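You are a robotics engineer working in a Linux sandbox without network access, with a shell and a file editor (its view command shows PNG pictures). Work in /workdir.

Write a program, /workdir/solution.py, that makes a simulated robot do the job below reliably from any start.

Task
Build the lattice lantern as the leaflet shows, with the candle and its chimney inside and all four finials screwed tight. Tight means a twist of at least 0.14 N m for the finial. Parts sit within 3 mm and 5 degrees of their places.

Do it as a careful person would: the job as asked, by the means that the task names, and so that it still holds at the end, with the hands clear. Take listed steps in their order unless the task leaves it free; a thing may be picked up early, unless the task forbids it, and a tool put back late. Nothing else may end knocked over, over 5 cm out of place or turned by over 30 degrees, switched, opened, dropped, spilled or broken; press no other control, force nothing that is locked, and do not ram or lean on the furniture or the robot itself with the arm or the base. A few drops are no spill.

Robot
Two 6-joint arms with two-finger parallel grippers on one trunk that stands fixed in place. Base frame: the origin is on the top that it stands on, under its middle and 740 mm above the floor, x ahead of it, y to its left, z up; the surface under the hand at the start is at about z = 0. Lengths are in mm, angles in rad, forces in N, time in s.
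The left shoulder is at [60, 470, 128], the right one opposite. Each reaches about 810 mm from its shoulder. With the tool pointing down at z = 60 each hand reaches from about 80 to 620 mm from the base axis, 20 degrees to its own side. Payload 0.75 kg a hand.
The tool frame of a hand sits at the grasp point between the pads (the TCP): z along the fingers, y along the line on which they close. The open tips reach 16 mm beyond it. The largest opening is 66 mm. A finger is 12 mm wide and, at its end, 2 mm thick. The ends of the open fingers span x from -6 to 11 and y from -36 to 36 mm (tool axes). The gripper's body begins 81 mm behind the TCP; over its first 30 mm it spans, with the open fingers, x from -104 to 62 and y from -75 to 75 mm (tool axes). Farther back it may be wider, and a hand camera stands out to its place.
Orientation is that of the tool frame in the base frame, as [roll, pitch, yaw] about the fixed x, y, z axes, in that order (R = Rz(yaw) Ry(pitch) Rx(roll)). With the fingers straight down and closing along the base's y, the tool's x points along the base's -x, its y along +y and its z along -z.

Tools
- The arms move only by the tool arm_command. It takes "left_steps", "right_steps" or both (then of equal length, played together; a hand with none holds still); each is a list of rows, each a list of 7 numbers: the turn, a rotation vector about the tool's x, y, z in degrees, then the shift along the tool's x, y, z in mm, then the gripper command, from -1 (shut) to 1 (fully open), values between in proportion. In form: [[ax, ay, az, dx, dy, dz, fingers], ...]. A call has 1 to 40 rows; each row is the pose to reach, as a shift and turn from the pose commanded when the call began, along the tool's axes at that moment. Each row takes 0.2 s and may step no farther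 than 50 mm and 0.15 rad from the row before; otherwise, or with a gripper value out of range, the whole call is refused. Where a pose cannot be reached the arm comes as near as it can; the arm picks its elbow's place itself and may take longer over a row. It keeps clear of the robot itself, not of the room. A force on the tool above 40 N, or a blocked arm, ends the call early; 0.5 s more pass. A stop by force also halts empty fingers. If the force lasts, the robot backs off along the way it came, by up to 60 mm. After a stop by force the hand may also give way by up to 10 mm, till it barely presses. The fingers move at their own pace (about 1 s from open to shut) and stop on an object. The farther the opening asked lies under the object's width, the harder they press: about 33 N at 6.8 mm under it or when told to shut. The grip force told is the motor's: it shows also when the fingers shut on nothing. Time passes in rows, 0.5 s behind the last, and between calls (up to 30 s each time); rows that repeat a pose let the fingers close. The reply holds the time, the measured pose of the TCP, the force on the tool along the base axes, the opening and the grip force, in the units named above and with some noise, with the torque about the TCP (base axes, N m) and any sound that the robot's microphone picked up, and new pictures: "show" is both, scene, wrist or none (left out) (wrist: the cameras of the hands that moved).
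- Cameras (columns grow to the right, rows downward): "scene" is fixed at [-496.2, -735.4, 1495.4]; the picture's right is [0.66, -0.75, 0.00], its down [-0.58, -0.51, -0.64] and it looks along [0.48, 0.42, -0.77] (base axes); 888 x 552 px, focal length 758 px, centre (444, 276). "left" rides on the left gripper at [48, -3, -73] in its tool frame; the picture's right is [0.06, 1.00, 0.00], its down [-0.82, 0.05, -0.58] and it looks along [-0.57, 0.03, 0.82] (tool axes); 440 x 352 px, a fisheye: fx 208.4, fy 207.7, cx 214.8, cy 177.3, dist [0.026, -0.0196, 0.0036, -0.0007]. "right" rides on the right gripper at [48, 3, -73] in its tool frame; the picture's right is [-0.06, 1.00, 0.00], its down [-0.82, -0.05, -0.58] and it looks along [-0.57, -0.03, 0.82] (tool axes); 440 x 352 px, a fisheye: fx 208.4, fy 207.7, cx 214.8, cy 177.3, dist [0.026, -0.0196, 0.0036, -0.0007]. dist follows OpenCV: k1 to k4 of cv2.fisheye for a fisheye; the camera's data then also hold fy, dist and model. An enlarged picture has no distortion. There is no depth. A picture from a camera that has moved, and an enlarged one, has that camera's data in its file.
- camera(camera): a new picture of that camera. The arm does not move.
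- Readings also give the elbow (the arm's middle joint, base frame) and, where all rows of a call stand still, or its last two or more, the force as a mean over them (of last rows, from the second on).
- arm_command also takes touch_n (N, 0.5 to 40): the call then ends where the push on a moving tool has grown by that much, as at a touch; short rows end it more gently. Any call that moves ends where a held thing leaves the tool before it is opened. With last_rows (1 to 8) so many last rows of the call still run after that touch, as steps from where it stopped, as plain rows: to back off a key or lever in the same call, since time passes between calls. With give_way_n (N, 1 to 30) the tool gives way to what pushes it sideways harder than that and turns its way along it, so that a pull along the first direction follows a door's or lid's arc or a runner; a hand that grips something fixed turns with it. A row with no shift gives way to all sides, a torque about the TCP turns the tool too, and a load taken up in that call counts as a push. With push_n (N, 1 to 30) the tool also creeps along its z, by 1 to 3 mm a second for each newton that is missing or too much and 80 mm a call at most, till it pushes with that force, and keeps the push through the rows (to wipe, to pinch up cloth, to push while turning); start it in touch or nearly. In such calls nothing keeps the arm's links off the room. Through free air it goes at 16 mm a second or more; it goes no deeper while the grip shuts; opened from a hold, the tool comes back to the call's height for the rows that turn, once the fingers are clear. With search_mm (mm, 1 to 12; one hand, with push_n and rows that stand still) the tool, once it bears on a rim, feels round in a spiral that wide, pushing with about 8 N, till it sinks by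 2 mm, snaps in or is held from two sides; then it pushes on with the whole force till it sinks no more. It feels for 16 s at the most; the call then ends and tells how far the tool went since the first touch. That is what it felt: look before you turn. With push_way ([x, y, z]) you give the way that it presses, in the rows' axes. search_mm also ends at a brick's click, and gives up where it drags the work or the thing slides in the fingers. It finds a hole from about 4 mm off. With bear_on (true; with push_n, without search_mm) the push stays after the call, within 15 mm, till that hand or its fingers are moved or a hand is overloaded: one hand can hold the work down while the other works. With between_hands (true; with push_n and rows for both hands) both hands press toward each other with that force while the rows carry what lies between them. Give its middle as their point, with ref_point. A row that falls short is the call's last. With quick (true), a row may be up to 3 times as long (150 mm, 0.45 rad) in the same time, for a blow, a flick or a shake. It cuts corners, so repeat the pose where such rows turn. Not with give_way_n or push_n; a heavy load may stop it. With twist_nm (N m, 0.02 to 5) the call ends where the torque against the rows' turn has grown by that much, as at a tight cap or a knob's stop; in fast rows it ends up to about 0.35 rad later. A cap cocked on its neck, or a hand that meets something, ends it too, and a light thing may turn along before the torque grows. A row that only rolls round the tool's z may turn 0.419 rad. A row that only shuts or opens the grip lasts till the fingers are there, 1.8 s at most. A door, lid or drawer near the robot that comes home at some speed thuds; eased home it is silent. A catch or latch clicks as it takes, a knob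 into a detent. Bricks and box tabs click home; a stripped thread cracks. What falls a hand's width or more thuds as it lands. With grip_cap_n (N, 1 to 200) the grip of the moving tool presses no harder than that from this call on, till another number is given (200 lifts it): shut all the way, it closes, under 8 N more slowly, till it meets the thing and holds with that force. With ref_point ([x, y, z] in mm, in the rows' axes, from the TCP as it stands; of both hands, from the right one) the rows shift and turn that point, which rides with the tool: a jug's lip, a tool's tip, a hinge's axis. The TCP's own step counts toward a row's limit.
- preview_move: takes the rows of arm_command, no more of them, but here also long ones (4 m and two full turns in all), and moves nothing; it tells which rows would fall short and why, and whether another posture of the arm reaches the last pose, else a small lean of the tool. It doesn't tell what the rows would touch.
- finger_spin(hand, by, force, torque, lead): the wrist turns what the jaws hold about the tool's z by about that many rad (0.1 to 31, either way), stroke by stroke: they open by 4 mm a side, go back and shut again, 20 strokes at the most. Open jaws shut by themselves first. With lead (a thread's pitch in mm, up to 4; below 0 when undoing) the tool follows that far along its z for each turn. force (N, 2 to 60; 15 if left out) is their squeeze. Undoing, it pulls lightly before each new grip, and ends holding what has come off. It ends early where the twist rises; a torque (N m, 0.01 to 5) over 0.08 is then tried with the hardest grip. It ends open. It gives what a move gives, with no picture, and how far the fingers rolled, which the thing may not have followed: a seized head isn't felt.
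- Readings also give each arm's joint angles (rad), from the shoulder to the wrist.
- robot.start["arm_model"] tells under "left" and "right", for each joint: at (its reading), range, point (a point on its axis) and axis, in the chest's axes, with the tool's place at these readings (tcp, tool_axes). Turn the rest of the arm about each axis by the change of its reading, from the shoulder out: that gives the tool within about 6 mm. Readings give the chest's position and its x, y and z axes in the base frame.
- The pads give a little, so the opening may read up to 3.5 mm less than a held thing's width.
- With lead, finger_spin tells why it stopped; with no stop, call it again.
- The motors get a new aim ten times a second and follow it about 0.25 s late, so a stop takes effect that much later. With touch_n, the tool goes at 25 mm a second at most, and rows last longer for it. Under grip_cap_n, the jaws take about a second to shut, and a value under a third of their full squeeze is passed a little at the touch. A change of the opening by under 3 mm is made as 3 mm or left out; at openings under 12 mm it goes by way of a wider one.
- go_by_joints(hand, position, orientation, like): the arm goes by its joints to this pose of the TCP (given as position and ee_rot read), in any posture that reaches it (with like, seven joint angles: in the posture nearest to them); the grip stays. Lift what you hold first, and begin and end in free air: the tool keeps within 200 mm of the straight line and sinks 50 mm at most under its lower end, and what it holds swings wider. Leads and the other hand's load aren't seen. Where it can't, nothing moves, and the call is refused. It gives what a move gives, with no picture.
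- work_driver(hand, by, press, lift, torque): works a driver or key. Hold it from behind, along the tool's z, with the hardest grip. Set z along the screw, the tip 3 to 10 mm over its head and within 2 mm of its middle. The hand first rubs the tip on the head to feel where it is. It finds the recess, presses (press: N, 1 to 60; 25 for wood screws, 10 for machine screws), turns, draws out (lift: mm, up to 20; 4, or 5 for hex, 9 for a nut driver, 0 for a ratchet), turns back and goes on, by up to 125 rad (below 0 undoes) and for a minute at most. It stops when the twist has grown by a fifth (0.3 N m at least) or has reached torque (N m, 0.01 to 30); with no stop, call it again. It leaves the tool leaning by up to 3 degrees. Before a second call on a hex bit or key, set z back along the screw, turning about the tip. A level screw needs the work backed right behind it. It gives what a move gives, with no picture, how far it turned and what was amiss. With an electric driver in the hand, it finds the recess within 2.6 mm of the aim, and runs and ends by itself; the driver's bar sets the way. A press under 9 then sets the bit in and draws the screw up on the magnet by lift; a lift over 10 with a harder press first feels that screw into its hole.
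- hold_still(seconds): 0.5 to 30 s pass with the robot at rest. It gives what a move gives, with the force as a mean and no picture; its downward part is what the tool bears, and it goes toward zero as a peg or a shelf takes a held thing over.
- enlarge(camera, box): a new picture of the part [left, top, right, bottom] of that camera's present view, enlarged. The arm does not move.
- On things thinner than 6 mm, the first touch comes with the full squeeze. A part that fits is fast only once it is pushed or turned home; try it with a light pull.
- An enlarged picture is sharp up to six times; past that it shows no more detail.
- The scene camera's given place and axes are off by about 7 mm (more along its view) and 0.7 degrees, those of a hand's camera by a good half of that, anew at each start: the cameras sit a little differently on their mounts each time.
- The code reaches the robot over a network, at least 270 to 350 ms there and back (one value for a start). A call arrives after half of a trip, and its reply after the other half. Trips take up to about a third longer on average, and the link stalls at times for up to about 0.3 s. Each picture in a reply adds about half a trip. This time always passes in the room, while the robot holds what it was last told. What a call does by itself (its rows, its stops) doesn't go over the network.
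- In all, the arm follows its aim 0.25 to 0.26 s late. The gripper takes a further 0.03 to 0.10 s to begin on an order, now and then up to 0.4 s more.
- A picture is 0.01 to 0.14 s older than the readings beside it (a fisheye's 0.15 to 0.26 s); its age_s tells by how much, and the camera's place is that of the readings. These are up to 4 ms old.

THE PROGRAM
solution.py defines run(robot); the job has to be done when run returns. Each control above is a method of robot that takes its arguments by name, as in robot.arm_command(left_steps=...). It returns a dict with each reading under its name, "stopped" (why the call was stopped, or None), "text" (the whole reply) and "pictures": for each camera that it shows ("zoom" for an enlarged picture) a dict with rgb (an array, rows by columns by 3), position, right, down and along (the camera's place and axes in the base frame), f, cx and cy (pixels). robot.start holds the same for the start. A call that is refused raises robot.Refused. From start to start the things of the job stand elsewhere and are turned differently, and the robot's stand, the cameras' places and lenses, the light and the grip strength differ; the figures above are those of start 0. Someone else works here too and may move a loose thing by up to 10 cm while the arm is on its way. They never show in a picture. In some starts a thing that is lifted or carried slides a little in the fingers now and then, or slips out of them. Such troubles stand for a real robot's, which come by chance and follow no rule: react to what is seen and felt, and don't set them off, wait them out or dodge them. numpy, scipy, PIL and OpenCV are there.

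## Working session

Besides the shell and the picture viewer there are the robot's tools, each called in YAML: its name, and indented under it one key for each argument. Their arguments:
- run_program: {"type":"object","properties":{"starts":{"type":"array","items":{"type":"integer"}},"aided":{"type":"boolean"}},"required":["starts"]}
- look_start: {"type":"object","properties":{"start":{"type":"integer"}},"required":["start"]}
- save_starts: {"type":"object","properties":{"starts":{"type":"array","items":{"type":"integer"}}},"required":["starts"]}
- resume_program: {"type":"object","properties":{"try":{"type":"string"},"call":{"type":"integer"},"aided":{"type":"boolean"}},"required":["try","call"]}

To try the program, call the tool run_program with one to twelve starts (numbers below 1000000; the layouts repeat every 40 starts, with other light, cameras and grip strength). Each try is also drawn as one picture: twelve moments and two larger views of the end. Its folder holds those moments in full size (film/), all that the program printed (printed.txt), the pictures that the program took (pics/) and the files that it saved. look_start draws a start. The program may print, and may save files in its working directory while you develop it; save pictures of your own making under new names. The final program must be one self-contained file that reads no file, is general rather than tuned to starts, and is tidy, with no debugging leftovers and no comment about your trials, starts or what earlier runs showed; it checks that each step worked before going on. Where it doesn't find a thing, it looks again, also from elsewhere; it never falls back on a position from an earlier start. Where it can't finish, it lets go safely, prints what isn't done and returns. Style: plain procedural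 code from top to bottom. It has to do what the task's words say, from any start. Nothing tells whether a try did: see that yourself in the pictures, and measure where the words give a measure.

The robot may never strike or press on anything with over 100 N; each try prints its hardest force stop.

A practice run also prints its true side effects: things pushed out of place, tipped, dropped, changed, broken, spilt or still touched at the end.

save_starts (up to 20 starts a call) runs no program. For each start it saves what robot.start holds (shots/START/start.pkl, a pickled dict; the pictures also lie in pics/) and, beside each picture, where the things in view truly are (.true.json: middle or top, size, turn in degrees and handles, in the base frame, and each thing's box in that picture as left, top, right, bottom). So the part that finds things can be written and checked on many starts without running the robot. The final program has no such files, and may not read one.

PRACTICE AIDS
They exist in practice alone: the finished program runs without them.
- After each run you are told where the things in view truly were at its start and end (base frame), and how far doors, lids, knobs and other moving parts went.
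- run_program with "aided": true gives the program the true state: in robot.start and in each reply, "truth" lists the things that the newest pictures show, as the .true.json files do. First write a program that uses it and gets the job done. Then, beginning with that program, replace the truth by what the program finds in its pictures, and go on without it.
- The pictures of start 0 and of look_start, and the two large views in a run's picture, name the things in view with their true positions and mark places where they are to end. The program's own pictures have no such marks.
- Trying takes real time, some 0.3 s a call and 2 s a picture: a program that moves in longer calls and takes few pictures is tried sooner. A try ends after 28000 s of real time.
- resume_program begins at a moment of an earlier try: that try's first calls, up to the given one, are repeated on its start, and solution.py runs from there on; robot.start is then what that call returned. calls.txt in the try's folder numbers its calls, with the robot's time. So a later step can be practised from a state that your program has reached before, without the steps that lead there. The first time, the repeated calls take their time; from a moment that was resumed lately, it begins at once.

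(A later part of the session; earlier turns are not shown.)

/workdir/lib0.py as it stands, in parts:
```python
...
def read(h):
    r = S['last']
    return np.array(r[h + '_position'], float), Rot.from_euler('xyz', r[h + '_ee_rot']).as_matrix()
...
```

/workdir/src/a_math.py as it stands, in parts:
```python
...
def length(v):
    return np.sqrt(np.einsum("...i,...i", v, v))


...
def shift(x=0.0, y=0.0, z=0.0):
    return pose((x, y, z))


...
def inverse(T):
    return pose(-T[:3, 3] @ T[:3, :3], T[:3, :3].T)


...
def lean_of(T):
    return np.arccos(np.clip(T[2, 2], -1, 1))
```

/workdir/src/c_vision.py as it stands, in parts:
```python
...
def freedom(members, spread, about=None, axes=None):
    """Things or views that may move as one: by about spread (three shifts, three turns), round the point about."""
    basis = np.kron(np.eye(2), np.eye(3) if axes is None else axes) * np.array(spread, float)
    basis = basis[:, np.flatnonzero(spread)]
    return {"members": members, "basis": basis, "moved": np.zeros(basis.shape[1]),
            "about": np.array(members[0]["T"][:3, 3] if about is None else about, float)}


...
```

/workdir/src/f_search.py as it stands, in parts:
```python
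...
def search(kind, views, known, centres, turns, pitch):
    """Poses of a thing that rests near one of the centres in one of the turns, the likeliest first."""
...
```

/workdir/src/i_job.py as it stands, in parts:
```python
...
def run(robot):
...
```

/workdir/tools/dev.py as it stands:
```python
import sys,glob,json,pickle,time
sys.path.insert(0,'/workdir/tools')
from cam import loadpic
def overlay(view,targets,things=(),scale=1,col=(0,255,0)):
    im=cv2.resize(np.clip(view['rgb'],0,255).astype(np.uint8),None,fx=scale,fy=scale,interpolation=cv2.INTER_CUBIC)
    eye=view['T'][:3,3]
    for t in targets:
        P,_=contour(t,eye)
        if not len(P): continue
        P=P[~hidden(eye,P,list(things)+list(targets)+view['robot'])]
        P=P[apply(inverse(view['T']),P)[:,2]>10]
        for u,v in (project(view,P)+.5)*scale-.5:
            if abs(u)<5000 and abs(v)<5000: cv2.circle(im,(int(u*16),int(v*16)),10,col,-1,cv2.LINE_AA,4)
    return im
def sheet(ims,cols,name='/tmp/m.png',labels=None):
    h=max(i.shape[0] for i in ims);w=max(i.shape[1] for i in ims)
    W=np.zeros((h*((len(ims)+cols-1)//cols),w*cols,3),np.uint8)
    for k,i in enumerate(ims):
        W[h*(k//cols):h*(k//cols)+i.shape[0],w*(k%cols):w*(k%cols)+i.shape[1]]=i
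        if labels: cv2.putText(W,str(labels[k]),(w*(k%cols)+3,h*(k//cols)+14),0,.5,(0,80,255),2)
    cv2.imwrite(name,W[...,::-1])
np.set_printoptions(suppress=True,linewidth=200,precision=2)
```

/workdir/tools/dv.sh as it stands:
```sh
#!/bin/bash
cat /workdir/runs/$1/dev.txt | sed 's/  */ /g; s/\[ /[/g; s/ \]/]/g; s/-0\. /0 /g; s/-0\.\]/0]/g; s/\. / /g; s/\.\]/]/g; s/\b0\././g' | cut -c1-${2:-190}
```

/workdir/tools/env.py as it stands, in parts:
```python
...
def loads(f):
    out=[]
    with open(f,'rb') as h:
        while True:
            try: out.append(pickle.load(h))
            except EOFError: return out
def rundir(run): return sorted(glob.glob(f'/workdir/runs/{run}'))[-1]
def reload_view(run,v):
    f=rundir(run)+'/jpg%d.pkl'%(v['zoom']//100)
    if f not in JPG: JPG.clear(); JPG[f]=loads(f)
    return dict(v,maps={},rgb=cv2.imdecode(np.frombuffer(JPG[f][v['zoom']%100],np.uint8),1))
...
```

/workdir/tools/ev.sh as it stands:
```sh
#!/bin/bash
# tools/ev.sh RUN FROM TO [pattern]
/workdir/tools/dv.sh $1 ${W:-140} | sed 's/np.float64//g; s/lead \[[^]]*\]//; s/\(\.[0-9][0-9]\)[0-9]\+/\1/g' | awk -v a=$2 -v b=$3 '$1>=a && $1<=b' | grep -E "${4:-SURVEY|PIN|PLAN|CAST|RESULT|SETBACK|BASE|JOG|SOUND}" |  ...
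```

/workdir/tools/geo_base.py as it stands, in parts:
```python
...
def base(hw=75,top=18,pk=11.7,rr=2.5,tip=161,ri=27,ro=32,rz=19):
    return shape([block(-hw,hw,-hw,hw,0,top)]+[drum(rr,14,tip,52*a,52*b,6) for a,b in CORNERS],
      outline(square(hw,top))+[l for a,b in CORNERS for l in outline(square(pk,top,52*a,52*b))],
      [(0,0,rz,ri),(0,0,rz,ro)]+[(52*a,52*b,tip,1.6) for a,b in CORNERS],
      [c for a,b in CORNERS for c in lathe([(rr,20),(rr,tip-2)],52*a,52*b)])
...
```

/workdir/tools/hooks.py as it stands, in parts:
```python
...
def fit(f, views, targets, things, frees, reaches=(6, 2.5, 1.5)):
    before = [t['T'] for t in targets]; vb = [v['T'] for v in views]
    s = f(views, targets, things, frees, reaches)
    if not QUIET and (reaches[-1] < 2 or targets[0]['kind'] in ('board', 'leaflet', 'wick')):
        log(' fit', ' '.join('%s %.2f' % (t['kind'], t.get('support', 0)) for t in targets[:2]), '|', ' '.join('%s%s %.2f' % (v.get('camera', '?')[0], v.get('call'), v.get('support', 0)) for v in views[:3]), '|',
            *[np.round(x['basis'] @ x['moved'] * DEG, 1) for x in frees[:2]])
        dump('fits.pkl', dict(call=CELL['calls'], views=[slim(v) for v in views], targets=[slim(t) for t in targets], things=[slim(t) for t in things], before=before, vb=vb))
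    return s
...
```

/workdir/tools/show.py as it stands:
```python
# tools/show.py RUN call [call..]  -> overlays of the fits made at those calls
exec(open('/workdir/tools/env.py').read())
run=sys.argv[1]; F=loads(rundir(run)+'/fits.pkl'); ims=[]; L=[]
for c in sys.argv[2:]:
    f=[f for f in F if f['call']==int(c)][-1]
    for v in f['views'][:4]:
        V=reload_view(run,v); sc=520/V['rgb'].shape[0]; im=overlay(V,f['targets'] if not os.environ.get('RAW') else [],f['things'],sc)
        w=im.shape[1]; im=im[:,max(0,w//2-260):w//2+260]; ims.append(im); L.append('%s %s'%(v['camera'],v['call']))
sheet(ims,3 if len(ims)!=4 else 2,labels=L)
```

View /tmp/m.png

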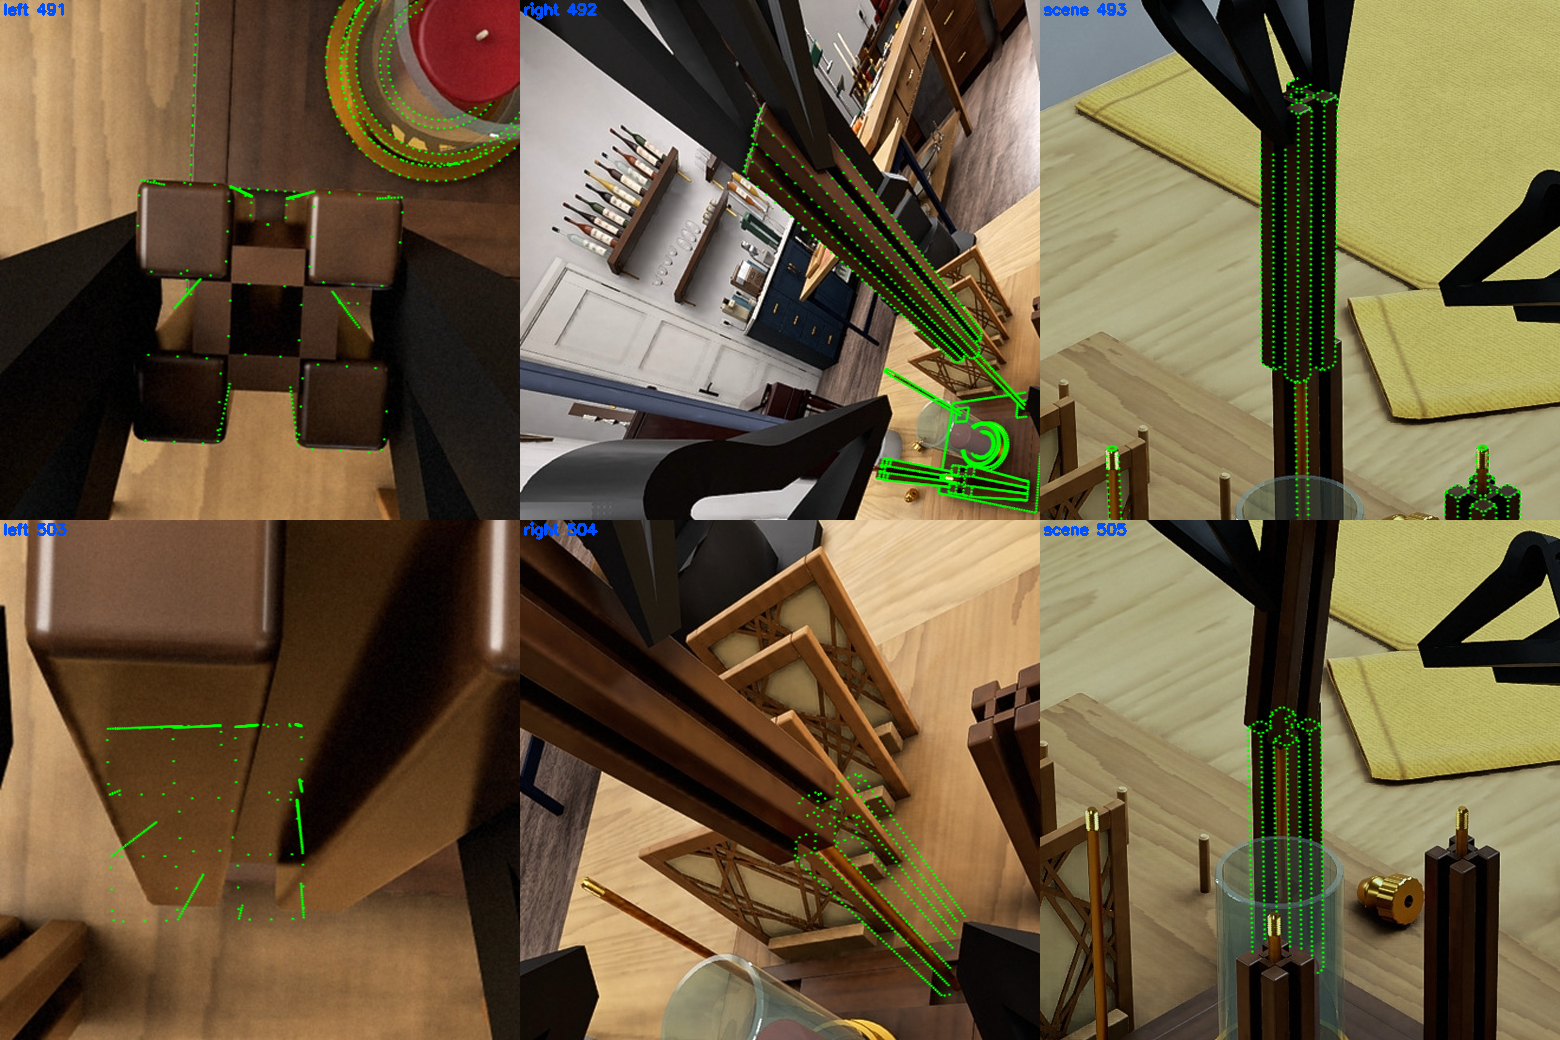

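```bash
cd /workdir; cat > /tmp/a.py <<'E'
import re,subprocess,sys
for s in (41,65,69,48,49,51,54,45,42):
    L=subprocess.run(['tools/dv.sh',f'026_start{s}'],capture_output=True,text=True).stdout.splitlines()
    kind=None
    for i,l in enumerate(L):
        if 'PLAN' in l: kind=l.split()[2]; plan=' '.join(l.split()[3:6])
        if '[0 4]' in l and kind==sys.argv[1]:
            out=[]
            for m in L[i+1:]:
                if 'move_' not in m and 'sway' not in m: break
                e=[float(x) for x in re.search(r'\[(.*?)\]',m).group(1).split()]
                out.append('%.0f,%.0f,%.0f F%s'%(e[0],e[1],e[2],m.split()[-1]))
            r=next(m for m in L[i:] if 'RESULT' in m)
            print(s,l.split()[0],plan,'|',' | '.join(out),'=>',r.split()[3],r.split()[6])
E
python3 /tmp/a.py post
```

```text
41 455 left tilt 45 | 1,-0,1 F6 | -1,-0,-4 F4 | -1,-1,2 F5 | -0,-0,2 F4 | -0,-0,1 F6 => True -.5
41 500 left tilt 35 | -1,3,-17 F12 | -1,0,-4 F9 | 0,-0,3 F6 | 0,-1,1 F7 | 1,-1,-0 F5 | -0,-1,1 F6 => False 5.6
41 570 left tilt 30 | 0,0,-1 F7 | 0,0,-2 F5 | 0,0,1 F6 | -0,0,1 F6 | 0,0,0 F7 | -0,2,-4 F10 | 2,-1,9 F1 => True .2
41 619 left tilt 15 | 0,1,-10 F13 | -2,-1,1 F7 | -1,-1,2 F7 | -0,0,-0 F6 | 1,0,1 F6 | 1,0,1 F6 => False 5.7
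65 293 left tilt 45 | 0,0,-0 F7 | 0,0,-2 F4 | 0,-0,2 F3 | -0,-0,2 F6 | -0,-1,2 F7 => False 6.7
65 357 left tilt 35 | -1,2,-1 F10 | -0,-0,5 F5 | -0,0,-0 F5 | -0,-0,1 F5 | 0,-0,1 F6 | 0,-0,0 F6 => False 6.5
65 431 left tilt -30 | -1,-1,-1 F7 | -1,0,-1 F5 | -0,0,0 F5 | 0,-0,-0 F5 | -0,0,0 F6 | -1,2,-4 F9 | 1,-3,7 F2 => False 5.7
65 496 left tilt 15 | -0,0,-3 F7 | -0,0,-1 F6 | -0,0,0 F6 | 0,-0,-0 F7 | 1,-0,-0 F6 | 0,2,-4 F10 | 1,-3,6 F0 => True .1
69 379 right tilt 65 | -1,-2,-4 F9 | -1,-2,-4 F9 | -2,1,1 F5 | -0,1,2 F6 | 0,1,0 F4 | 0,1,0 F4 => False 5.5
69 442 left tilt 35 | -1,1,-11 F11 | -0,2,-5 F10 | -0,2,-2 F10 | 1,0,2 F6 | 0,0,1 F5 | 0,0,2 F6 => False 5.4
69 502 left tilt 30 | 0,2,-10 F10 | -0,2,-6 F10 | -1,1,-2 F10 | -2,10,-16 F24 | -4,13,-30 F33 => False 5.6
69 564 left tilt 30 | -0,-0,0 F7 | 0,1,-1 F5 | -0,0,-2 F6 | 1,1,0 F6 | 0,1,1 F5 | -0,1,-1 F8 => True -.3
48 376 left tilt 45 | 1,-2,1 F4 | 0,-1,1 F4 | 0,-0,2 F6 | 1,-0,2 F5 | 1,-0,2 F6 => True .6
48 418 left tilt 35 | -1,-1,-3 F5 | 0,-0,-2 F5 | -1,-1,0 F5 | -0,0,-1 F5 | 0,-1,0 F5 | 0,1,-5 F9 | -0,-3,8 F1 => False 5.8
48 504 left tilt 25 | -0,-1,0 F6 | 0,0,-3 F5 | -0,-1,-2 F5 | 0,-0,0 F5 | 0,1,-1 F8 | 0,2,-5 F9 | 1,-4,9 F-2 => True 0
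48 549 left tilt 25 | 1,1,0 F7 | -0,1,-1 F5 | -0,0,0 F5 | 0,0,0 F6 | 1,-0,1 F7 | -0,0,-2 F9 => False 5.4
49 318 left tilt 45 | 0,-0,3 F4 | -1,-1,-2 F1 | -1,-1,4 F5 | -1,-1,3 F4 | 1,-1,2 F5 => False 6
49 383 left tilt 35 | 0,-0,-10 F5 | 1,0,2 F3 | 1,-1,3 F5 | 1,-1,4 F4 | 1,-1,2 F4 | 0,0,-1 F7 => False 6.1
49 446 left tilt 30 | 0,3,-13 F11 | -0,4,-6 F10 | -1,0,1 F7 | -3,9,-16 F17 | -5,13,-30 F33 => False 5.9
49 504 left tilt 15 | -0,1,-10 F12 | -0,1,-4 F9 | -0,-0,2 F6 | -1,-0,1 F5 | -0,-1,2 F4 | 0,-1,1 F5 => True -.1
51 356 left tilt 45 | 0,-1,-1 F6 | -1,-0,-1 F4 | -1,0,1 F7 | -1,-1,1 F5 | 0,-1,2 F7 => False 6
51 413 left tilt 35 | 1,3,-18 F12 | -0,0,3 F1 | 0,1,1 F5 | 0,1,0 F5 | 0,0,2 F3 | 0,-1,1 F5 => False 6.1
51 494 left tilt 25 | -0,2,-14 F13 | -1,3,-6 F11 | -1,4,-4 F11 | -2,6,-10 F21 | -5,15,-30 F35 => False 9.7
51 613 left tilt -25 | 1,1,4 F7 | -0,0,-2 F5 | -1,-0,-2 F6 | -1,-0,1 F6 | 0,-0,0 F7 | 0,1,-1 F6 => False 5.6
54 312 left tilt 45 | -1,-1,0 F6 | -1,-0,-0 F4 | 0,-0,1 F6 | -1,-0,1 F6 | -0,-1,1 F6 => True -.1
54 357 left tilt 35 | 1,-0,1 F7 | 0,0,-0 F5 | -1,1,-5 F6 | -0,0,0 F6 | -0,-0,1 F6 | -1,2,-6 F11 | 1,-3,8 F1 => False 5.4
54 422 left tilt 30 | -0,-1,-0 F8 | -0,-0,-2 F6 | -0,-0,0 F6 | -1,0,-0 F6 | -0,0,0 F6 | -0,3,-4 F9 | 1,-3,8 F-2 => True -.1
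54 466 left tilt 25 | -0,0,-1 F8 | 0,1,-0 F6 | 0,1,-2 F6 | 0,0,0 F6 | 0,0,-0 F7 | -1,0,-1 F8 => True -.3
45 371 left tilt 45 | 0,-0,-1 F6 | 1,0,-0 F3 | 2,1,0 F6 | 3,2,-1 F7 | 2,3,-3 F8 => False 5.9
45 431 left tilt 35 | 1,-0,3 F6 | 2,1,0 F7 | 3,1,-0 F7 | 2,1,-1 F8 | 2,2,-4 F9 | 2,1,-1 F6 => False 5.9
45 497 left tilt 30 | 1,2,-12 F12 | 0,1,-3 F9 | 1,1,0 F8 | 2,0,0 F6 | 2,0,-1 F7 | 2,-0,-1 F6 => False 5.7
45 675 left tilt 25 | 1,0,-8 F7 | 1,1,0 F6 | 2,0,2 F6 | 1,2,-1 F7 | 1,2,-1 F7 | 1,2,0 F6 => False 6.1
42 296 left tilt 45 | 2,-1,-2 F6 | 0,-0,-3 F4 | -0,-1,2 F5 | 0,0,2 F6 | 0,0,2 F4 => True -.1
42 343 left tilt 35 | 0,2,-18 F10 | -0,2,-6 F9 | -1,-1,6 F1 | 0,-1,3 F6 | 0,-1,1 F6 | 0,-2,1 F5 => True .2
42 386 left tilt 30 | -0,-2,-2 F7 | 0,-1,-2 F5 | 1,0,1 F5 | 0,0,0 F6 | 0,-1,2 F6 | -0,2,-2 F9 => False 5.6
42 449 left tilt 15 | 0,0,-5 F8 | 0,0,-1 F6 | 0,1,0 F6 | -0,0,-0 F5 | 0,1,-0 F5 | -1,2,-3 F10 | 1,-4,6 F-1 => True -.3
```

```bash
cd /workdir && cat > /tmp/a.py <<'E'
exec(open('/workdir/tools/env.py').read())
for run,c in (('026_start51',505),('026_start69',513),('026_start49',457)):
    F=loads(rundir(run)+'/fits.pkl'); f=min(F,key=lambda f:abs(f['call']-c))
    views=[reload_view(run,v) for v in f['views']]; base=[t for t in f['things'] if t['kind']=='base'][0]
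    T=f['before'][0]; best=[]
    things=[t for t in f['things'] if length(t['T'][:3,3]-f['targets'][0]['T'][:3,3])>1]
    for z in range(100,135,5):
        t={'kind':'post','T':shift(z=z)@T}
        s=fit(views,[t],things,[freedom([t],[1,1,4,.04,.04,.2])],(12,5,2,1.5)); best.append((s,(inverse(base['T'])@t['T'])[:3,3].round(1),np.degrees(lean_of(t['T'])).round(1)))
    print(run,f['call'],sorted(best,key=lambda b:-b[0])[:2])
E
python3 /tmp/a.py;  tools/ev.sh 026_start45 0 2000 "PLAN|SETB|RESULT|BASE|JOG|SOUND|CAST|PIN (fin|pan)" | cut -c1-100 | head -90
```

```text
026_start51 505 [(np.float64(0.39041983502722294), array([ 53. ,  53.5, 151.4]), np.float64(5.9)), (np.float64(0.3806648304377998), array([ 52.4,  54.7, 138.8]), np.float64(5.9))]
026_start69 513 [(np.float64(0.33305276995558886), array([ 52.2,  51.8, 120.2]), np.float64(1.1)), (np.float64(0.32211760200418954), array([ 52.2,  51.7, 127.1]), np.float64(0.6))]
026_start49 457 [(np.float64(0.22861539006706588), array([ 52.1,  52.5, 121.7]), np.float64(1.3)), (np.float64(0.20603681894834117), array([ 52.2,  52.6, 127.5]), np.float64(1.1))]
83 PIN panel [287 115 71] by [-3 -5 0] lean 0 sc .23 s .48
83 PIN panel [287 161 71] by [0 -1 0] lean 0 sc .18 s .41
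83 PIN panel [295 -62 73] by [5 -9 2] lean 1 sc .17 s .19
83 PIN panel [286 251 71] by [-1 0 0] lean 0 sc .17 s .55
83 PIN panel [295 -62 73] by [5 -9 2] lean 1 sc .17 s .19
83 PIN panel [287 160 71] by [0 -1 0] lean 0 sc .17 s .54
85 PIN finial [212 -435 14] by [0 1 -1] lean 0 sc .58 s .49
87 PIN finial [212 -435 15] by [0 0 1] lean 0 sc .59 s .48
87 PIN finial [193 -273 13] by [-7 -1 -2] lean 136 sc .57 s .60
89 PIN finial [193 -273 13] by [0 0 0] lean 135 sc .65 s .58
89 PIN finial [185 -21 10] by [1 7 -5] lean 100 sc .45 s .47
91 PIN finial [185 -21 9] by [0 0 0] lean 101 sc .46 s .54
91 PIN finial [230 328 23] by [0 0 1] lean 101 sc .40 s .44
94 PIN finial [231 330 21] by [1 2 -2] lean 104 sc .43 s .44
94 PLAN candle right tilt 20 w 32 drop 0 merit -1 [239 -67 12] lean 0 [133 -73 0]
113 PLAN finial right tilt 95 w 30 drop 0 merit -23 [185 -36 12] lean 101 [166 -203 13]
132 PIN finial [154 -217 9] by [-2 -3 -2] lean 102 sc .49 s .62
148 BASE [326 27] 10.8 .62
162 BASE [305 18] 4.7 .71
178 BASE [284 1] .2 .70
178 PLAN cup right tilt -10 w 60 drop 0 merit -12 [232 -161 12] lean 0 seat
215 RESULT cup True [.5 .2 .4 -.2 .3 -.2] .51
215 PLAN candle right tilt -10 w 32 drop 0 merit -5 [132 -73 -1] lean 1 seat
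241 CAST candle .41 -> .49 [-.8 -2.1 1 -.9 .4 0]
248 RESULT candle True [.5 -.3 -.9 .1 -.2 0] .44
248 PLAN chimney right tilt 20 w 52 drop 0 merit -2 [268 -279 11] lean 2 seat
283 RESULT chimney False [-.6 -.8 5.1 -.2 .6 0] .34
283 PLAN chimney left tilt 20 w 52 drop 0 merit -4 [284 3 43] lean 0 seat
317 RESULT chimney True [-1 -.3 .1 .2 .1 0] .54
317 PLAN post left tilt 45 w 22 drop 10 merit -14 [422 280 13] lean 0 seat
382 RESULT post False [-.6 -.3 5.9 -.3 .5 .5] .60
382 JOG
399 RESULT post True [1 -1.2 .1 -.4 -.4 1.1] .47
399 PLAN post left tilt 35 w 22 drop 0 merit -8 [423 225 13] lean 0 seat
443 RESULT post False [-.1 -.3 5.9 -.3 0 1] .59
443 JOG
462 CAST post .38 -> .40 [-.1 -.1 -.7 0 .1 .1]
462 RESULT post True [.6 -.2 -1.4 0 -.2 -1.4] .40
462 PLAN post left tilt 30 w 22 drop 0 merit -7 [424 170 12] lean 1 seat
509 RESULT post False [-.1 -.4 5.7 .1 .1 4.4] .52
509 JOG
526 CAST post .41 -> .52 [.4 .1 -.2 .2 -.1 -4]
526 RESULT post False [-.9 .2 6.4 0 0 4.7] .52
526 JOG
542 CAST post .32 -> .53 [5.5 -.1 -.4 0 .1 3.4]
542 RESULT post True [-.8 .1 1 0 -.2 1] .53
542 PLAN post left tilt 25 w 22 drop 0 merit -5 [424 114 13] lean 1 seat
687 RESULT post False [-.5 .1 6.1 -.1 0 5.3] .60
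687 JOG
705 RESULT post False [.7 0 5.9 -.3 -.2 1.5] .56
705 JOG
723 RESULT post True [0 .1 -.1 .1 0 1.6] .56
723 PLAN panel left tilt 60 w 5 drop 20 merit -25 [285 250 12] lean 0 seat
737 CAST panel .41 -> .54 [-.3 -.3 -7.1 -.1 .8 .8]
763 RESULT panel True [-.5 -.3 .2 -.4 .2 -.7] .56
763 PLAN panel left tilt -40 w 5 drop 0 merit -17 [286 205 12] lean 0 seat
798 CAST base .11 -> .36 [2.6 2.8 0 0 0 4.6]
819 SETBACK the panel has moved too far in the fingers
834 PIN panel [299 206 72] by [13 1 -2] lean 1 sc .00 s .60
834 PLAN panel left tilt 30 w 5 drop 0 merit -15 [300 207 13] lean 1 seat
895 RESULT panel False [-5.6 4.1 5.1 -.5 .5 -.8] .60
895 PLAN panel left tilt 30 w 5 drop 30 merit -21 [287 160 12] lean 0 seat
1061 SETBACK the panel does not go in
1073 PIN panel [286 159 71] by [0 2 -4] lean 1 sc .19 s .41
1085 PIN panel [282 168 70] by [-4 5 -1] lean 0 sc .17 s .36
1087 PIN panel [284 165 71] by [3 -3 0] lean 0 sc .18 s .42
1087 PIN panel [201 28 65] by [1 -13 -6] lean 4 sc .12 s .30
1089 PIN panel [201 13 74] by [1 -14 10] lean 4 sc .19 s .27
1089 PIN panel [194 176 60] by [-1 1 1] lean 0 sc .12 s .18
1089 PIN panel [195 196 59] by [-1 -10 0] lean 0 sc .12 s .18
1129 PIN panel [279 166 71] by [-4 1 0] lean 0 sc .18 s .36
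1131 PIN panel [287 166 71] by [8 0 0] lean 1 sc .18 s .50
1131 PLAN panel left tilt -30 w 5 drop 30 merit -21 [288 165 12] lean 1 seat
1301 SETBACK the panel does not go in
1339 PIN panel [292 155 71] by [6 -1 -14] lean 0 sc .21 s .34
1351 PIN panel [199 223 72] by [1 9 13] lean 24 sc .15 s .33
1353 PIN panel [199 224 73] by [0 2 2] lean 49 sc .15 s .29
1353 PIN panel [198 22 58] by [0 -6 -1] lean 0 sc .15 s .24
1353 PIN panel [198 148 73] by [1 1 14] lean 1 sc .14 s .30
1355 PIN panel [200 147 81] by [1 -1 8] lean 17 sc .13 s .28
1355 PIN panel [198 169 72] by [1 -6 13] lean 1 sc .14 s .29
1357 PIN panel [200 156 81] by [1 -13 9] lean 21 sc .13 s .28
1397 PIN panel [415 -462 59] by [-5 4 0] lean 1 sc .16 s .24
1397 PIN panel [406 -462 59] by [14 7 0] lean 1 sc .15 s .27
1397 PIN panel [229 17 70] by [2 -15 -1] lean 0 sc .13 s .14
1397 PIN panel [227 3 70] by [0 3 -1] lean 0 sc .13 s .21
1397 PLAN panel left tilt 30 w 5 drop 0 merit -28 [354 16 39] lean 0 seat
1418 CAST panel .34 -> .68 [.2 23.5 -3.3 11.9 .3 0]
1435 CAST base .13 -> .23 [3.2 11.1 0 0 0 1]
1435 CAST panel .26 -> .36 [-10.6 53.3 21.5 33.2 5.8 .3]
```

```bash
cd /workdir && tools/dv.sh 026_start45 130 | awk '$1<=42' | grep fit | cut -c1-80; tools/dv.sh 026_start45 130 | sed 's/lead \[[^]]*\]//' | awk '$1>=542 && $1<=600' | grep -v servo
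```

```text
8 fit base .56 | l8 .56 | [0 0 0 0 0 0]
9 fit finger tips .84 | l9 .84 | [4 -5.1 2 -.1 0 0]
11 fit base .36 | l11 .36 | [-.8 .2 -4 .3 1 0]
12 fit finger tips .75 | l12 .75 | [-.1 0 0 0 0 0]
14 fit base .36 | l14 .36 | [7.6 5.7 -3.5 2.7 .4 0]
16 fit base .32 | l16 .32 | [-10.2 -3.7 -3 -.1 3.3 -.9]
18 fit base .41 | l18 .41 | [-5.4 4.4 -3.7 2.4 1.5 .6]
20 fit base .45 | l20 .45 | [.5 1 -7.2 .6 .8 .3]
22 fit base .61 | l22 .61 | [4.9 -3.6 -5 -1.6 -1.1 -.3]
25 fit base .72 | r25 .72 | [0 0 0 0 0 0]
26 fit finger tips .85 | r26 .85 | [-4.7 3.1 -7.8 0 .2 -.2]
28 fit base .71 | r28 .71 | [0 0 0 0 0 0]
29 fit finger tips .72 | r29 .72 | [0 0 .1 0 0 0]
31 fit base .72 | r31 .72 | [-.3 -.8 -1.1 .1 .1 -.3]
33 fit base .75 | r33 .75 | [.1 1.5 1.2 .3 0 .1]
35 fit base .70 | r35 .70 | [.7 .3 -.9 0 0 -.2]
37 fit base .73 | r37 .73 | [.1 -.7 .3 0 -.1 0]
39 fit base .74 | r39 .74 | [.2 .6 .9 -.1 0 0]
41 fit base .77 | s41 .77 | [0 0 0 0 0 0]
542 fit post .32 base .48 | l540 .18 r541 .48 s542 .50 | [.2 -3.4 -.6 .2 -.1 -4.5] [.4 .1 0 0 0 0]
542 fit post .31 base .49 | l540 .14 r541 .46 s542 .50 | [1.5 -1.2 .1 -.1 .1 -9.5] [-.1 -.1 0 0 0 0]
542 CAST post .32 -> .53 [5.5 -.1 -.4 0 .1 3.4]
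542 RESULT post True [-.8 .1 1 0 -.2 1] .53
542 CHECKPOINT seat6 cpu 236 clock 1275.5 MB 268
542 PLAN post left tilt 25 w 22 drop 0 merit -5 [424 114 13] lean 1 seat
547 fit post .57 | l546 .08 s547 .72 | [1.3 .9 -.1 .2 -.2 .1] [-.2 .1 0 0 0 0]
548 move_ -> [.6 -.7 -.4 -.2 -.1 0] z 146.1  Fz 5
549 move_ -> [0 -.4 .1 0 -.2 .1] z 128.6  Fz 6
550 fingers left [0 33] 21.1 29.8 z 136.4
551 move_ -> [-2.1 -1.6 -1.4 .1 .1 -.3] z 59.1  Fz -8
558 fit post .59 base .42 | l556 .27 r557 .56 s558 .60 | [4.4 -3.6 1 -.4 .9 -1.9] [-.1 .1 0 0 0 -.1]
559 move_ -> [1.6 1.4 -3.4 .4 .2 .3] z 184.4  Fz 12
562 fit post .55 base .45 | l560 .30 r561 .50 s562 .62 | [-.2 -.2 -.1 .4 -.1 .2] [0 .1 0 0 0 -.1]
573 sway -> [-2.1 3 -15.2 2.1 .9 .3] z 183.2  Fz 18
574 sway -> [-2.8 1.4 -14.7 1.9 .9 -.5] z 182.7  Fz 21
577 fit post .59 base .47 | l575 .28 r576 .56 s577 .61 | [1 1.4 .5 -.2 1.3 -1.4] [-.1 0 0 0 0 -.1]
578 move_ -> [1.8 -1.1 4.8 -.8 -.7 -.1] z 183.2  Fz -9
579 move_ -> [1.5 .6 -2.4 .3 -.1 .4] z 183.4  Fz -9
582 fit post .58 base .47 | l580 .28 r581 .57 s582 .60 | [.4 .2 0 0 -.2 -.2] [-.1 0 0 0 0 -.1]
593 sway -> [-1.2 1.8 -14.7 1.8 1 .3] z 182.7  Fz 25
594 sway -> [-1.6 -.1 -14.1 1.6 .8 .1] z 182.1  Fz 11
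597 fit post .59 base .48 | l595 .31 r596 .56 s597 .59 | [-.4 .7 -.1 -.3 .8 -.4] [-.1 .1 0 0 0 -.1]
598 move_ -> [2.6 -1.4 6 -.8 -1 -.2] z 182.0  Fz -10
599 move_ -> [1.1 1.5 -1.1 .3 -.3 0] z 182.1  Fz -5
```

```bash
cd /workdir && for r in runs/02[456]_*; do r=$(basename $r); [ -f runs/$r/dev.txt ] && echo $r $(tools/dv.sh $r | awk '/CHECKPOINT/{exit} 1' | grep -E "fit (base|finger)" | sed 's/finger tips /t/; s/base //' | cut -d' ' -f3); done; python3 tools/show.py 026_start45 8 11 14
```

```text
024_start1 .59 t.83 .69 t.78 .71 .71 .74 .63 .73 .71 t.83 .77 t.84 .72 .77 .74 .77 .75 .77
024_start10 .73 t.85 .68 t.88 .74 .74 .72 .71 .75 .65 t.82 .63 t.73 .67 .71 .62 .70 .67 .70
024_start11 .18 t.83 .49 t.85 .34 t.80 .75 t.84 .73 .75 .74 .69 t.56 .75 t.76 .71 .72 .65 .71 .69 .75
024_start12 .74 t.86 .74 t.80 .71 .73 .72 .72 .70 .73 t.67 .78 t.84 .76 .72 .76 .76 .75 .74
024_start2 .72 t.85 .73 t.87 .72 .76 .71 .73 .73 .69 t.77 .72 t.80 .70 .67 .72 .71 .70 .77
024_start4 .70 t.84 .71 t.84 .66 .68 .75 .69 .72 .76 t.87 .71 t.83 .75 .78 .74 .75 .77 .79
024_start5 .60 t.82 .68 t.71 .71 .72 .69 .69 .63 .76 t.83 .70 t.75 .71 .76 .76 .73 .68 .73
024_start7 .75 t.84 .69 t.79 .74 .74 .76 .74 .72 .71 t.85 .72 t.80 .75 .75 .76 .73 .70 .78
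024_start8 .71 t.83 .72 t.87 .69 .75 .70 .71 .73 .67 t.81 .64 t.82 .65 .72 .65 .67 .69 .78
024_start9 .69 t.84 .71 t.74 .65 .71 .69 .66 .70 .75 t.86 .68 t.74 .73 .76 .68 .73 .76 .78
025_start0 .74 t.85 .66 t.86 .73 .75 .73 .72 .70 .69 t.84 .77 t.86 .74 .77 .71 .73 .76 .80
025_start1 .40 t.83 .70 t.80 .70 .70 .74 .63 .73 .71 t.82 .76 t.84 .72 .77 .74 .77 .75 .77
025_start14 .71 t.78 .72 t.81 .66 .65 .74 .72 .64 .63 t.86 .67 t.78 .69 .67 .66 .65 .69 .71
025_start20 .72 t.82 .66 t.85 .74 .75 .74 .70 .72 .72 t.87 .71 t.65 .76 .74 .69 .73 .69 .76
025_start3 .75 t.87 .73 t.87 .72 .75 .75 .73 .70 .73 t.89 .74 t.86 .75 .77 .77 .74 .75 .78
025_start5 .59 t.80 .44 t.70 .71 .71 .69 .69 .63 .77 t.84 .70 t.73 .70 .76 .76 .73 .68 .73
025_start8 .71 t.84 .73 t.87 .68 .75 .70 .71 .73 .67 t.80 .65 t.81 .65 .72 .65 .67 .68 .78
025_start9 .69 t.63 .71 t.72 .65 .71 .69 .65 .70 .75 t.86 .67 t.75 .73 .76 .68 .73 .75 .78
026_start41 .72 t.83 .68 t.80 .75 .73 .72 .70 .69 .68 t.82 .72 t.75 .68 .73 .69 .73 .73 .77
026_start42 .68 t.77 .67 t.80 .67 .69 .67 .67 .68 .69 t.78 .74 t.77 .72 .68 .72 .70 .72 .79
026_start45 .56 t.84 .36 t.75 .36 .32 .41 .45 .61 .72 t.85 .71 t.72 .72 .75 .70 .73 .74 .77
026_start48 .68 t.81 .73 t.87 .75 .76 .71 .74 .75 .67 t.78 .64 t.83 .64 .73 .65 .69 .67 .79
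026_start49 .73 t.82 .73 t.85 .73 .76 .73 .73 .73 .74 t.84 .68 t.79 .71 .75 .70 .70 .74 .76
026_start51 .36 t.75 .73 t.87 .69 .74 .74 .76 .71 .75 t.86 .73 t.82 .79 .80 .76 .75 .75 .75
026_start54 .71 t.78 .63 t.87 .72 .74 .72 .71 .64 .76 t.88 .70 t.71 .72 .77 .76 .74 .68 .66
026_start60 .72 t.85 .64 t.87 .75 .75 .73 .71 .71 .75 t.85 .72 t.71 .75 .75 .72 .73 .70 .80
026_start65 .60 t.59 .69 t.81 .70 .71 .71 .71 .63 .71 t.78 .69 t.77 .74 .76 .68 .72 .73 .74
026_start69 .72 t.87 .70 t.80 .67 .68 .75 .70 .72 .70 t.84 .72 t.85 .77 .77 .72 .73 .75 .56
```

View /tmp/m.png

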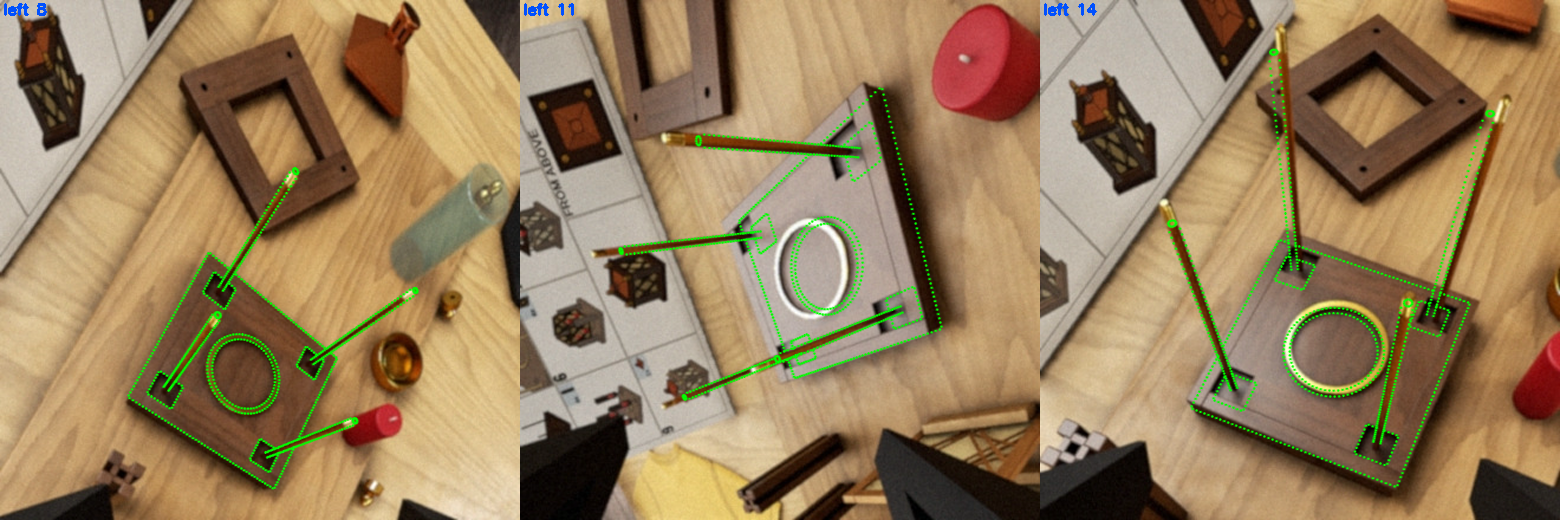

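```bash
cd /workdir && tools/ev.sh 026_start41 90 460 "PLAN|SETB|RESULT|BASE|JOG|SOUND|CAST|PIN (chim|cand)" | cut -c1-100; grep -n -m3 -i "reach" runs/026_start41/calls.txt | cut -c1-400; cat > /tmp/a.py <<'E'
exec(open('/workdir/tools/env.py').read())
for r in loads('runs/026_start41/reads.pkl'):
    if any('reach' in k for k in r): print(r['call'],{k:v for k,v in r.items() if 'reach' in k},r['right_position'],r['right_joint angles'])
E
python3 /tmp/a.py | cut -c1-420
```

```text
91 PIN chimney [198 -455 26] by [0 0 0] lean 89 sc .23 s .49
117 BASE [303 4] -5.6 .77
133 BASE [285 13] 1.2 .68
151 BASE [286 5] -.2 .74
151 PLAN cup right tilt 10 w 60 drop 0 merit -12 [140 -270 8] lean 16 seat
187 RESULT cup True [-.6 -.3 .1 .1 .2 -.1] .65
187 PLAN candle right tilt 110 w 32 drop 0 merit -12 [127 6 16] lean 88 [491 -420 16]
207 PIN candle [467 -437 15] by [1 -1 -3] lean 90 sc .77 s .74
218 PIN candle [467 -437 15] by [0 0 -1] lean 90 sc .74 s .65
220 PIN candle [467 -437 15] by [0 0 0] lean 90 sc .74 s .66
220 PLAN candle right tilt 70 w 32 drop 0 merit -19 [492 -420 15] lean 90 seat
257 RESULT candle True [-.4 -.2 -1 -.3 .2 0] .65
257 PLAN chimney right tilt 30 w 52 drop 0 merit -34 [201 -402 26] lean 89 seat
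261 SETBACK the right arm fell short
267 PIN chimney [197 -454 26] by [-1 0 0] lean 89 sc .24 s .46
267 PLAN chimney right tilt 40 w 52 drop 0 merit -6 [194 -507 26] lean 90 [419 -471 0]
272 SETBACK the right arm fell short
278 PIN chimney [197 -453 26] by [0 2 1] lean 89 sc .24 s .46
278 PLAN chimney right tilt -40 w 52 drop 0 merit -46 [200 -401 26] lean 90 seat
279 SETBACK the right arm fell short
285 PIN chimney [197 -455 26] by [-1 -1 0] lean 89 sc .24 s .52
285 PLAN chimney right tilt -50 w 52 drop 0 merit -9 [194 -507 26] lean 90 [413 -455 0]
290 SETBACK the right arm fell short
296 PIN chimney [198 -454 24] by [0 0 -1] lean 89 sc .24 s .52
296 PLAN chimney right tilt 30 w 52 drop 0 merit -40 [200 -402 25] lean 90 seat
298 SETBACK the right arm fell short
304 PIN chimney [197 -456 25] by [0 -1 1] lean 89 sc .24 s .47
304 PLAN chimney right tilt -40 w 52 drop 0 merit -50 [200 -403 25] lean 89 seat
305 SETBACK the right arm fell short
311 PIN chimney [197 -454 26] by [0 1 0] lean 89 sc .24 s .52
311 PLAN chimney right tilt 40 w 52 drop 0 merit -12 [194 -507 26] lean 90 [426 -479 0]
315 SETBACK the right arm fell short
321 PIN chimney [197 -453 26] by [0 2 1] lean 90 sc .24 s .47
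321 PLAN chimney right tilt 60 w 52 drop 0 merit -13 [195 -506 26] lean 90 [413 -457 0]
343 PIN chimney [412 -459 51] by [-1 -1 0] lean 0 sc .24 s .61
343 PLAN chimney right tilt 20 w 52 drop 0 merit -1 [412 -459 -1] lean 0 seat
421 RESULT chimney True [-.3 .5 .3 -.2 0 -.3] .49
421 PLAN post left tilt 45 w 22 drop 10 merit -13 [374 327 12] lean 0 seat
261 {'right hand out of reach, approached as far as the arm can': "row 2 (row 2: the arm would meet the robot's body; short by 7.0 mm and 0.0 rad)"} [196.4, -501.1, 97.0] [-0.92, 0.033, 0.0, 2.428, 0.468, 1.672, -2.517]
272 {'right hand out of reach, approached as far as the arm can': "row 3 (row 3: the arm would meet the robot's body; short by 7.0 mm and 0.0 rad)"} [205.2, -407.8, 70.1] [0.962, 0.037, 0.0, 2.403, -0.433, 1.508, 2.786]
279 {'right hand out of reach, approached as far as the arm can': "row 31 (row 31: the arm would meet the robot's body; short by 7.0 mm and 0.0 rad)"} [196.7, -501.7, 93.0] [-0.85, -0.068, 0.0, 2.438, 0.422, 1.597, 0.695]
290 {'right hand out of reach, approached as far as the arm can': "row 2 (row 2: the arm would meet the robot's body; short by 8.0 mm and 0.0 rad)"} [205.4, -406.6, 74.7] [0.916, -0.103, 0.0, 2.436, -0.4, 1.435, -0.438]
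298 {'right hand out of reach, approached as far as the arm can': "row 6 (row 6: the arm would meet the robot's body; short by 7.0 mm and 0.0 rad)"} [197.8, -501.7, 95.7] [-0.916, 0.038, 0.0, 2.426, 0.469, 1.669, -2.512]
305 {'right hand out of reach, approached as far as the arm can': "row 33 (row 33: the arm would meet the robot's body; short by 6.0 mm and 0.0 rad)"} [196.1, -504.3, 92.8] [-0.853, -0.07, 0.0, 2.433, 0.412, 1.595, 0.7]
315 {'right hand out of reach, approached as far as the arm can': "row 3 (row 3: the arm would meet the robot's body; short by 4.0 mm and 0.0 rad)"} [205.8, -409.6, 74.0] [0.96, 0.021, 0.0, 2.405, -0.44, 1.52, 2.78]
```

```bash
cd /workdir && for s in 48 49 42 65; do echo == $s; tools/dv.sh 026_start$s 110 | sed 's/lead \[[^]]*\]//' | grep -v servo | grep -B4 -A5 -E "SETBACK (stopped|the finial)"; done | cut -c1-100
```

```text
== 48
941 move_ -> [0 0 .4 0 .2 .2] z 37.9  Fz 6
942 move_ -> [.3 .3 -.1 .1 .2 .2] z 21.4  Fz 4
943 fingers left [0 33] 20.8 27.1 z 30.6
944 STOPPED stopped in row 6 (left hand): the held thing left the tool; the commanded pose is now th
944 SETBACK stopped in row 6 (left hand): the held thing left the tool; the commanded pose is now th
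947 fingers left [29] 29.1 .0 z 66.4
948 move_ -> [-.9 .5 -.8 -.1 .2 0] z 102.2  Fz -8
950 PIN finial [376 353 26] by [3 1 -36] lean 0 sc .58 s .55
950 PLAN finial left tilt 0 w 21 drop 0 merit -16 [376 353 11] lean 0 seat
953 fit finial .59 | l952 .57 s953 .57 | [-.4 -.6 -.2 -.2 .1 0] [-.1 -.1 .1 0 0 0]
--
1185 RESULT finial True [.3 .2 .1 -.1 -.4 0] .54
1185 CHECKPOINT seat15 cpu 267 clock 2549.2 MB 274
1185 PLAN finial left tilt 100 w 25 drop 0 merit -16 [199 134 22] lean 133 [129 173 13]
1190 fit finial .08 | l1189 .09 s1190 .00 | [-3.5 -2.6 -.8 -.2 -.1 .4] [.1 .1 .1 0 0 0]
1190 SETBACK the finial is not where it was
1192 fingers left [39] 38.7 .1 z 71.5
1193 move_ -> [1 .7 -.1 .2 -.6 -.2] z 107.1  Fz -9
1195 PIN finial [178 140 11] by [-8 14 0] lean 122 sc .65 s .25
1196 move_ -> [1.9 .2 -.8 .2 -.4 0] z 207.9  Fz -7
1206 SURVEY [48 10 308 270]
== 49
810 move_ -> [-1 1 -.7 .3 .3 0] z 56.0  Fz -7
812 PIN finial [120 126 9] by [1 0 -1] lean 102 sc .52 s .57
812 PLAN finial left tilt -100 w 21 drop 0 merit -22 [147 265 22] lean 131 [101 210 13]
815 fit finial .13 | l814 .14 s815 .06 | [-1.2 .4 0 -.2 -.3 .6] [0 0 0 0 0 0]
815 SETBACK the finial is not where it was
817 fingers left [35] 34.8 .1 z 68.2
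818 move_ -> [.4 .7 -.6 .6 -.4 0] z 106.7  Fz -8
820 PIN finial [135 273 10] by [-1 13 -2] lean 101 sc .63 s .57
820 PLAN finial left tilt 100 w 30 drop 0 merit -21 [144 285 13] lean 101 [118 185 13]
823 fit finial .60 | l822 .59 s823 .44 | [-.5 -.3 -.5 .9 -.8 .6] [.1 0 .1 0 0 0]
== 42
813 move_ -> [-.6 0 0 -.3 -.1 0] z 42.7  Fz 5
814 move_ -> [-.4 .8 -.4 -.2 -.1 0] z 26.0  Fz 5
818 fingers right [0 33] 28.4 32.7 z 30.4
819 STOPPED stopped in row 3 (right hand): the held thing left the tool; the commanded pose is now t
819 SETBACK stopped in row 3 (right hand): the held thing left the tool; the commanded pose is now t
822 fingers right [38] 38.4 .0 z 49.3
823 move_ -> [1.6 -1.4 -1.4 -.4 -.3 -.2] z 90.1  Fz -8
825 PIN finial [178 -72 21] by [-4 11 -19] lean 101 sc .57 s .63
825 PLAN finial right tilt 70 w 30 drop 0 merit -23 [187 -84 24] lean 101 [240 -169 25]
828 fit finial .64 | r827 .67 s828 .58 | [-.4 .2 -.1 -1.4 -1.2 -.9] [.1 .1 .1 0 0 0]
== 65
392 move_ -> [-.5 -1 -.2 0 .3 -.3] z 144.6  Fz 5
393 move_ -> [-1 -1.2 -.4 0 .4 -.5] z 127.8  Fz 6
396 fingers left [0 33] 21.0 28.3 z 131.7
397 STOPPED stopped in row 6 (left hand): the held thing left the tool; the commanded pose is now th
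397 SETBACK stopped in row 6 (left hand): the held thing left the tool; the commanded pose is now th
400 fingers left [30] 30.0 .0 z 165.3
401 move_ -> [.6 -1.1 -.5 -.3 .1 .2] z 203.6  Fz -8
403 PIN post [378 215 74] by [3 -2 -33] lean 0 sc .00 s .71
403 PLAN post left tilt -30 w 22 drop 0 merit -7 [378 215 11] lean 0 seat
406 fit post .63 | l405 .57 s406 .70 | [0 .7 -.1 .2 .1 .3] [.1 -.2 -.1 0 0 0]
--
781 move_ -> [1.4 -1.3 3.3 -.2 -.2 .1] z 24.6  Fz 3
784 move_ -> [-1 -.6 3.3 -.2 .1 0] z 7.6  Fz 4
788 fingers left [0 33] 19.5 27.8 z 19.2
789 STOPPED stopped in row 6 (left hand): the held thing left the tool; the commanded pose is now th
789 SETBACK stopped in row 6 (left hand): the held thing left the tool; the commanded pose is now th
792 fingers left [29] 29.0 .1 z 56.6
793 move_ -> [.3 .5 -.7 .2 0 .1] z 92.4  Fz -8
795 PIN finial [108 -61 16] by [0 -11 -37] lean 1 sc .62 s .49
795 PLAN finial left tilt 0 w 21 drop 0 merit -20 [108 -60 1] lean 1 seat
798 fit finial .53 | l797 .51 s798 .55 | [-.2 0 .1 -.2 .2 0] [-.3 .1 0 0 0 0]
```

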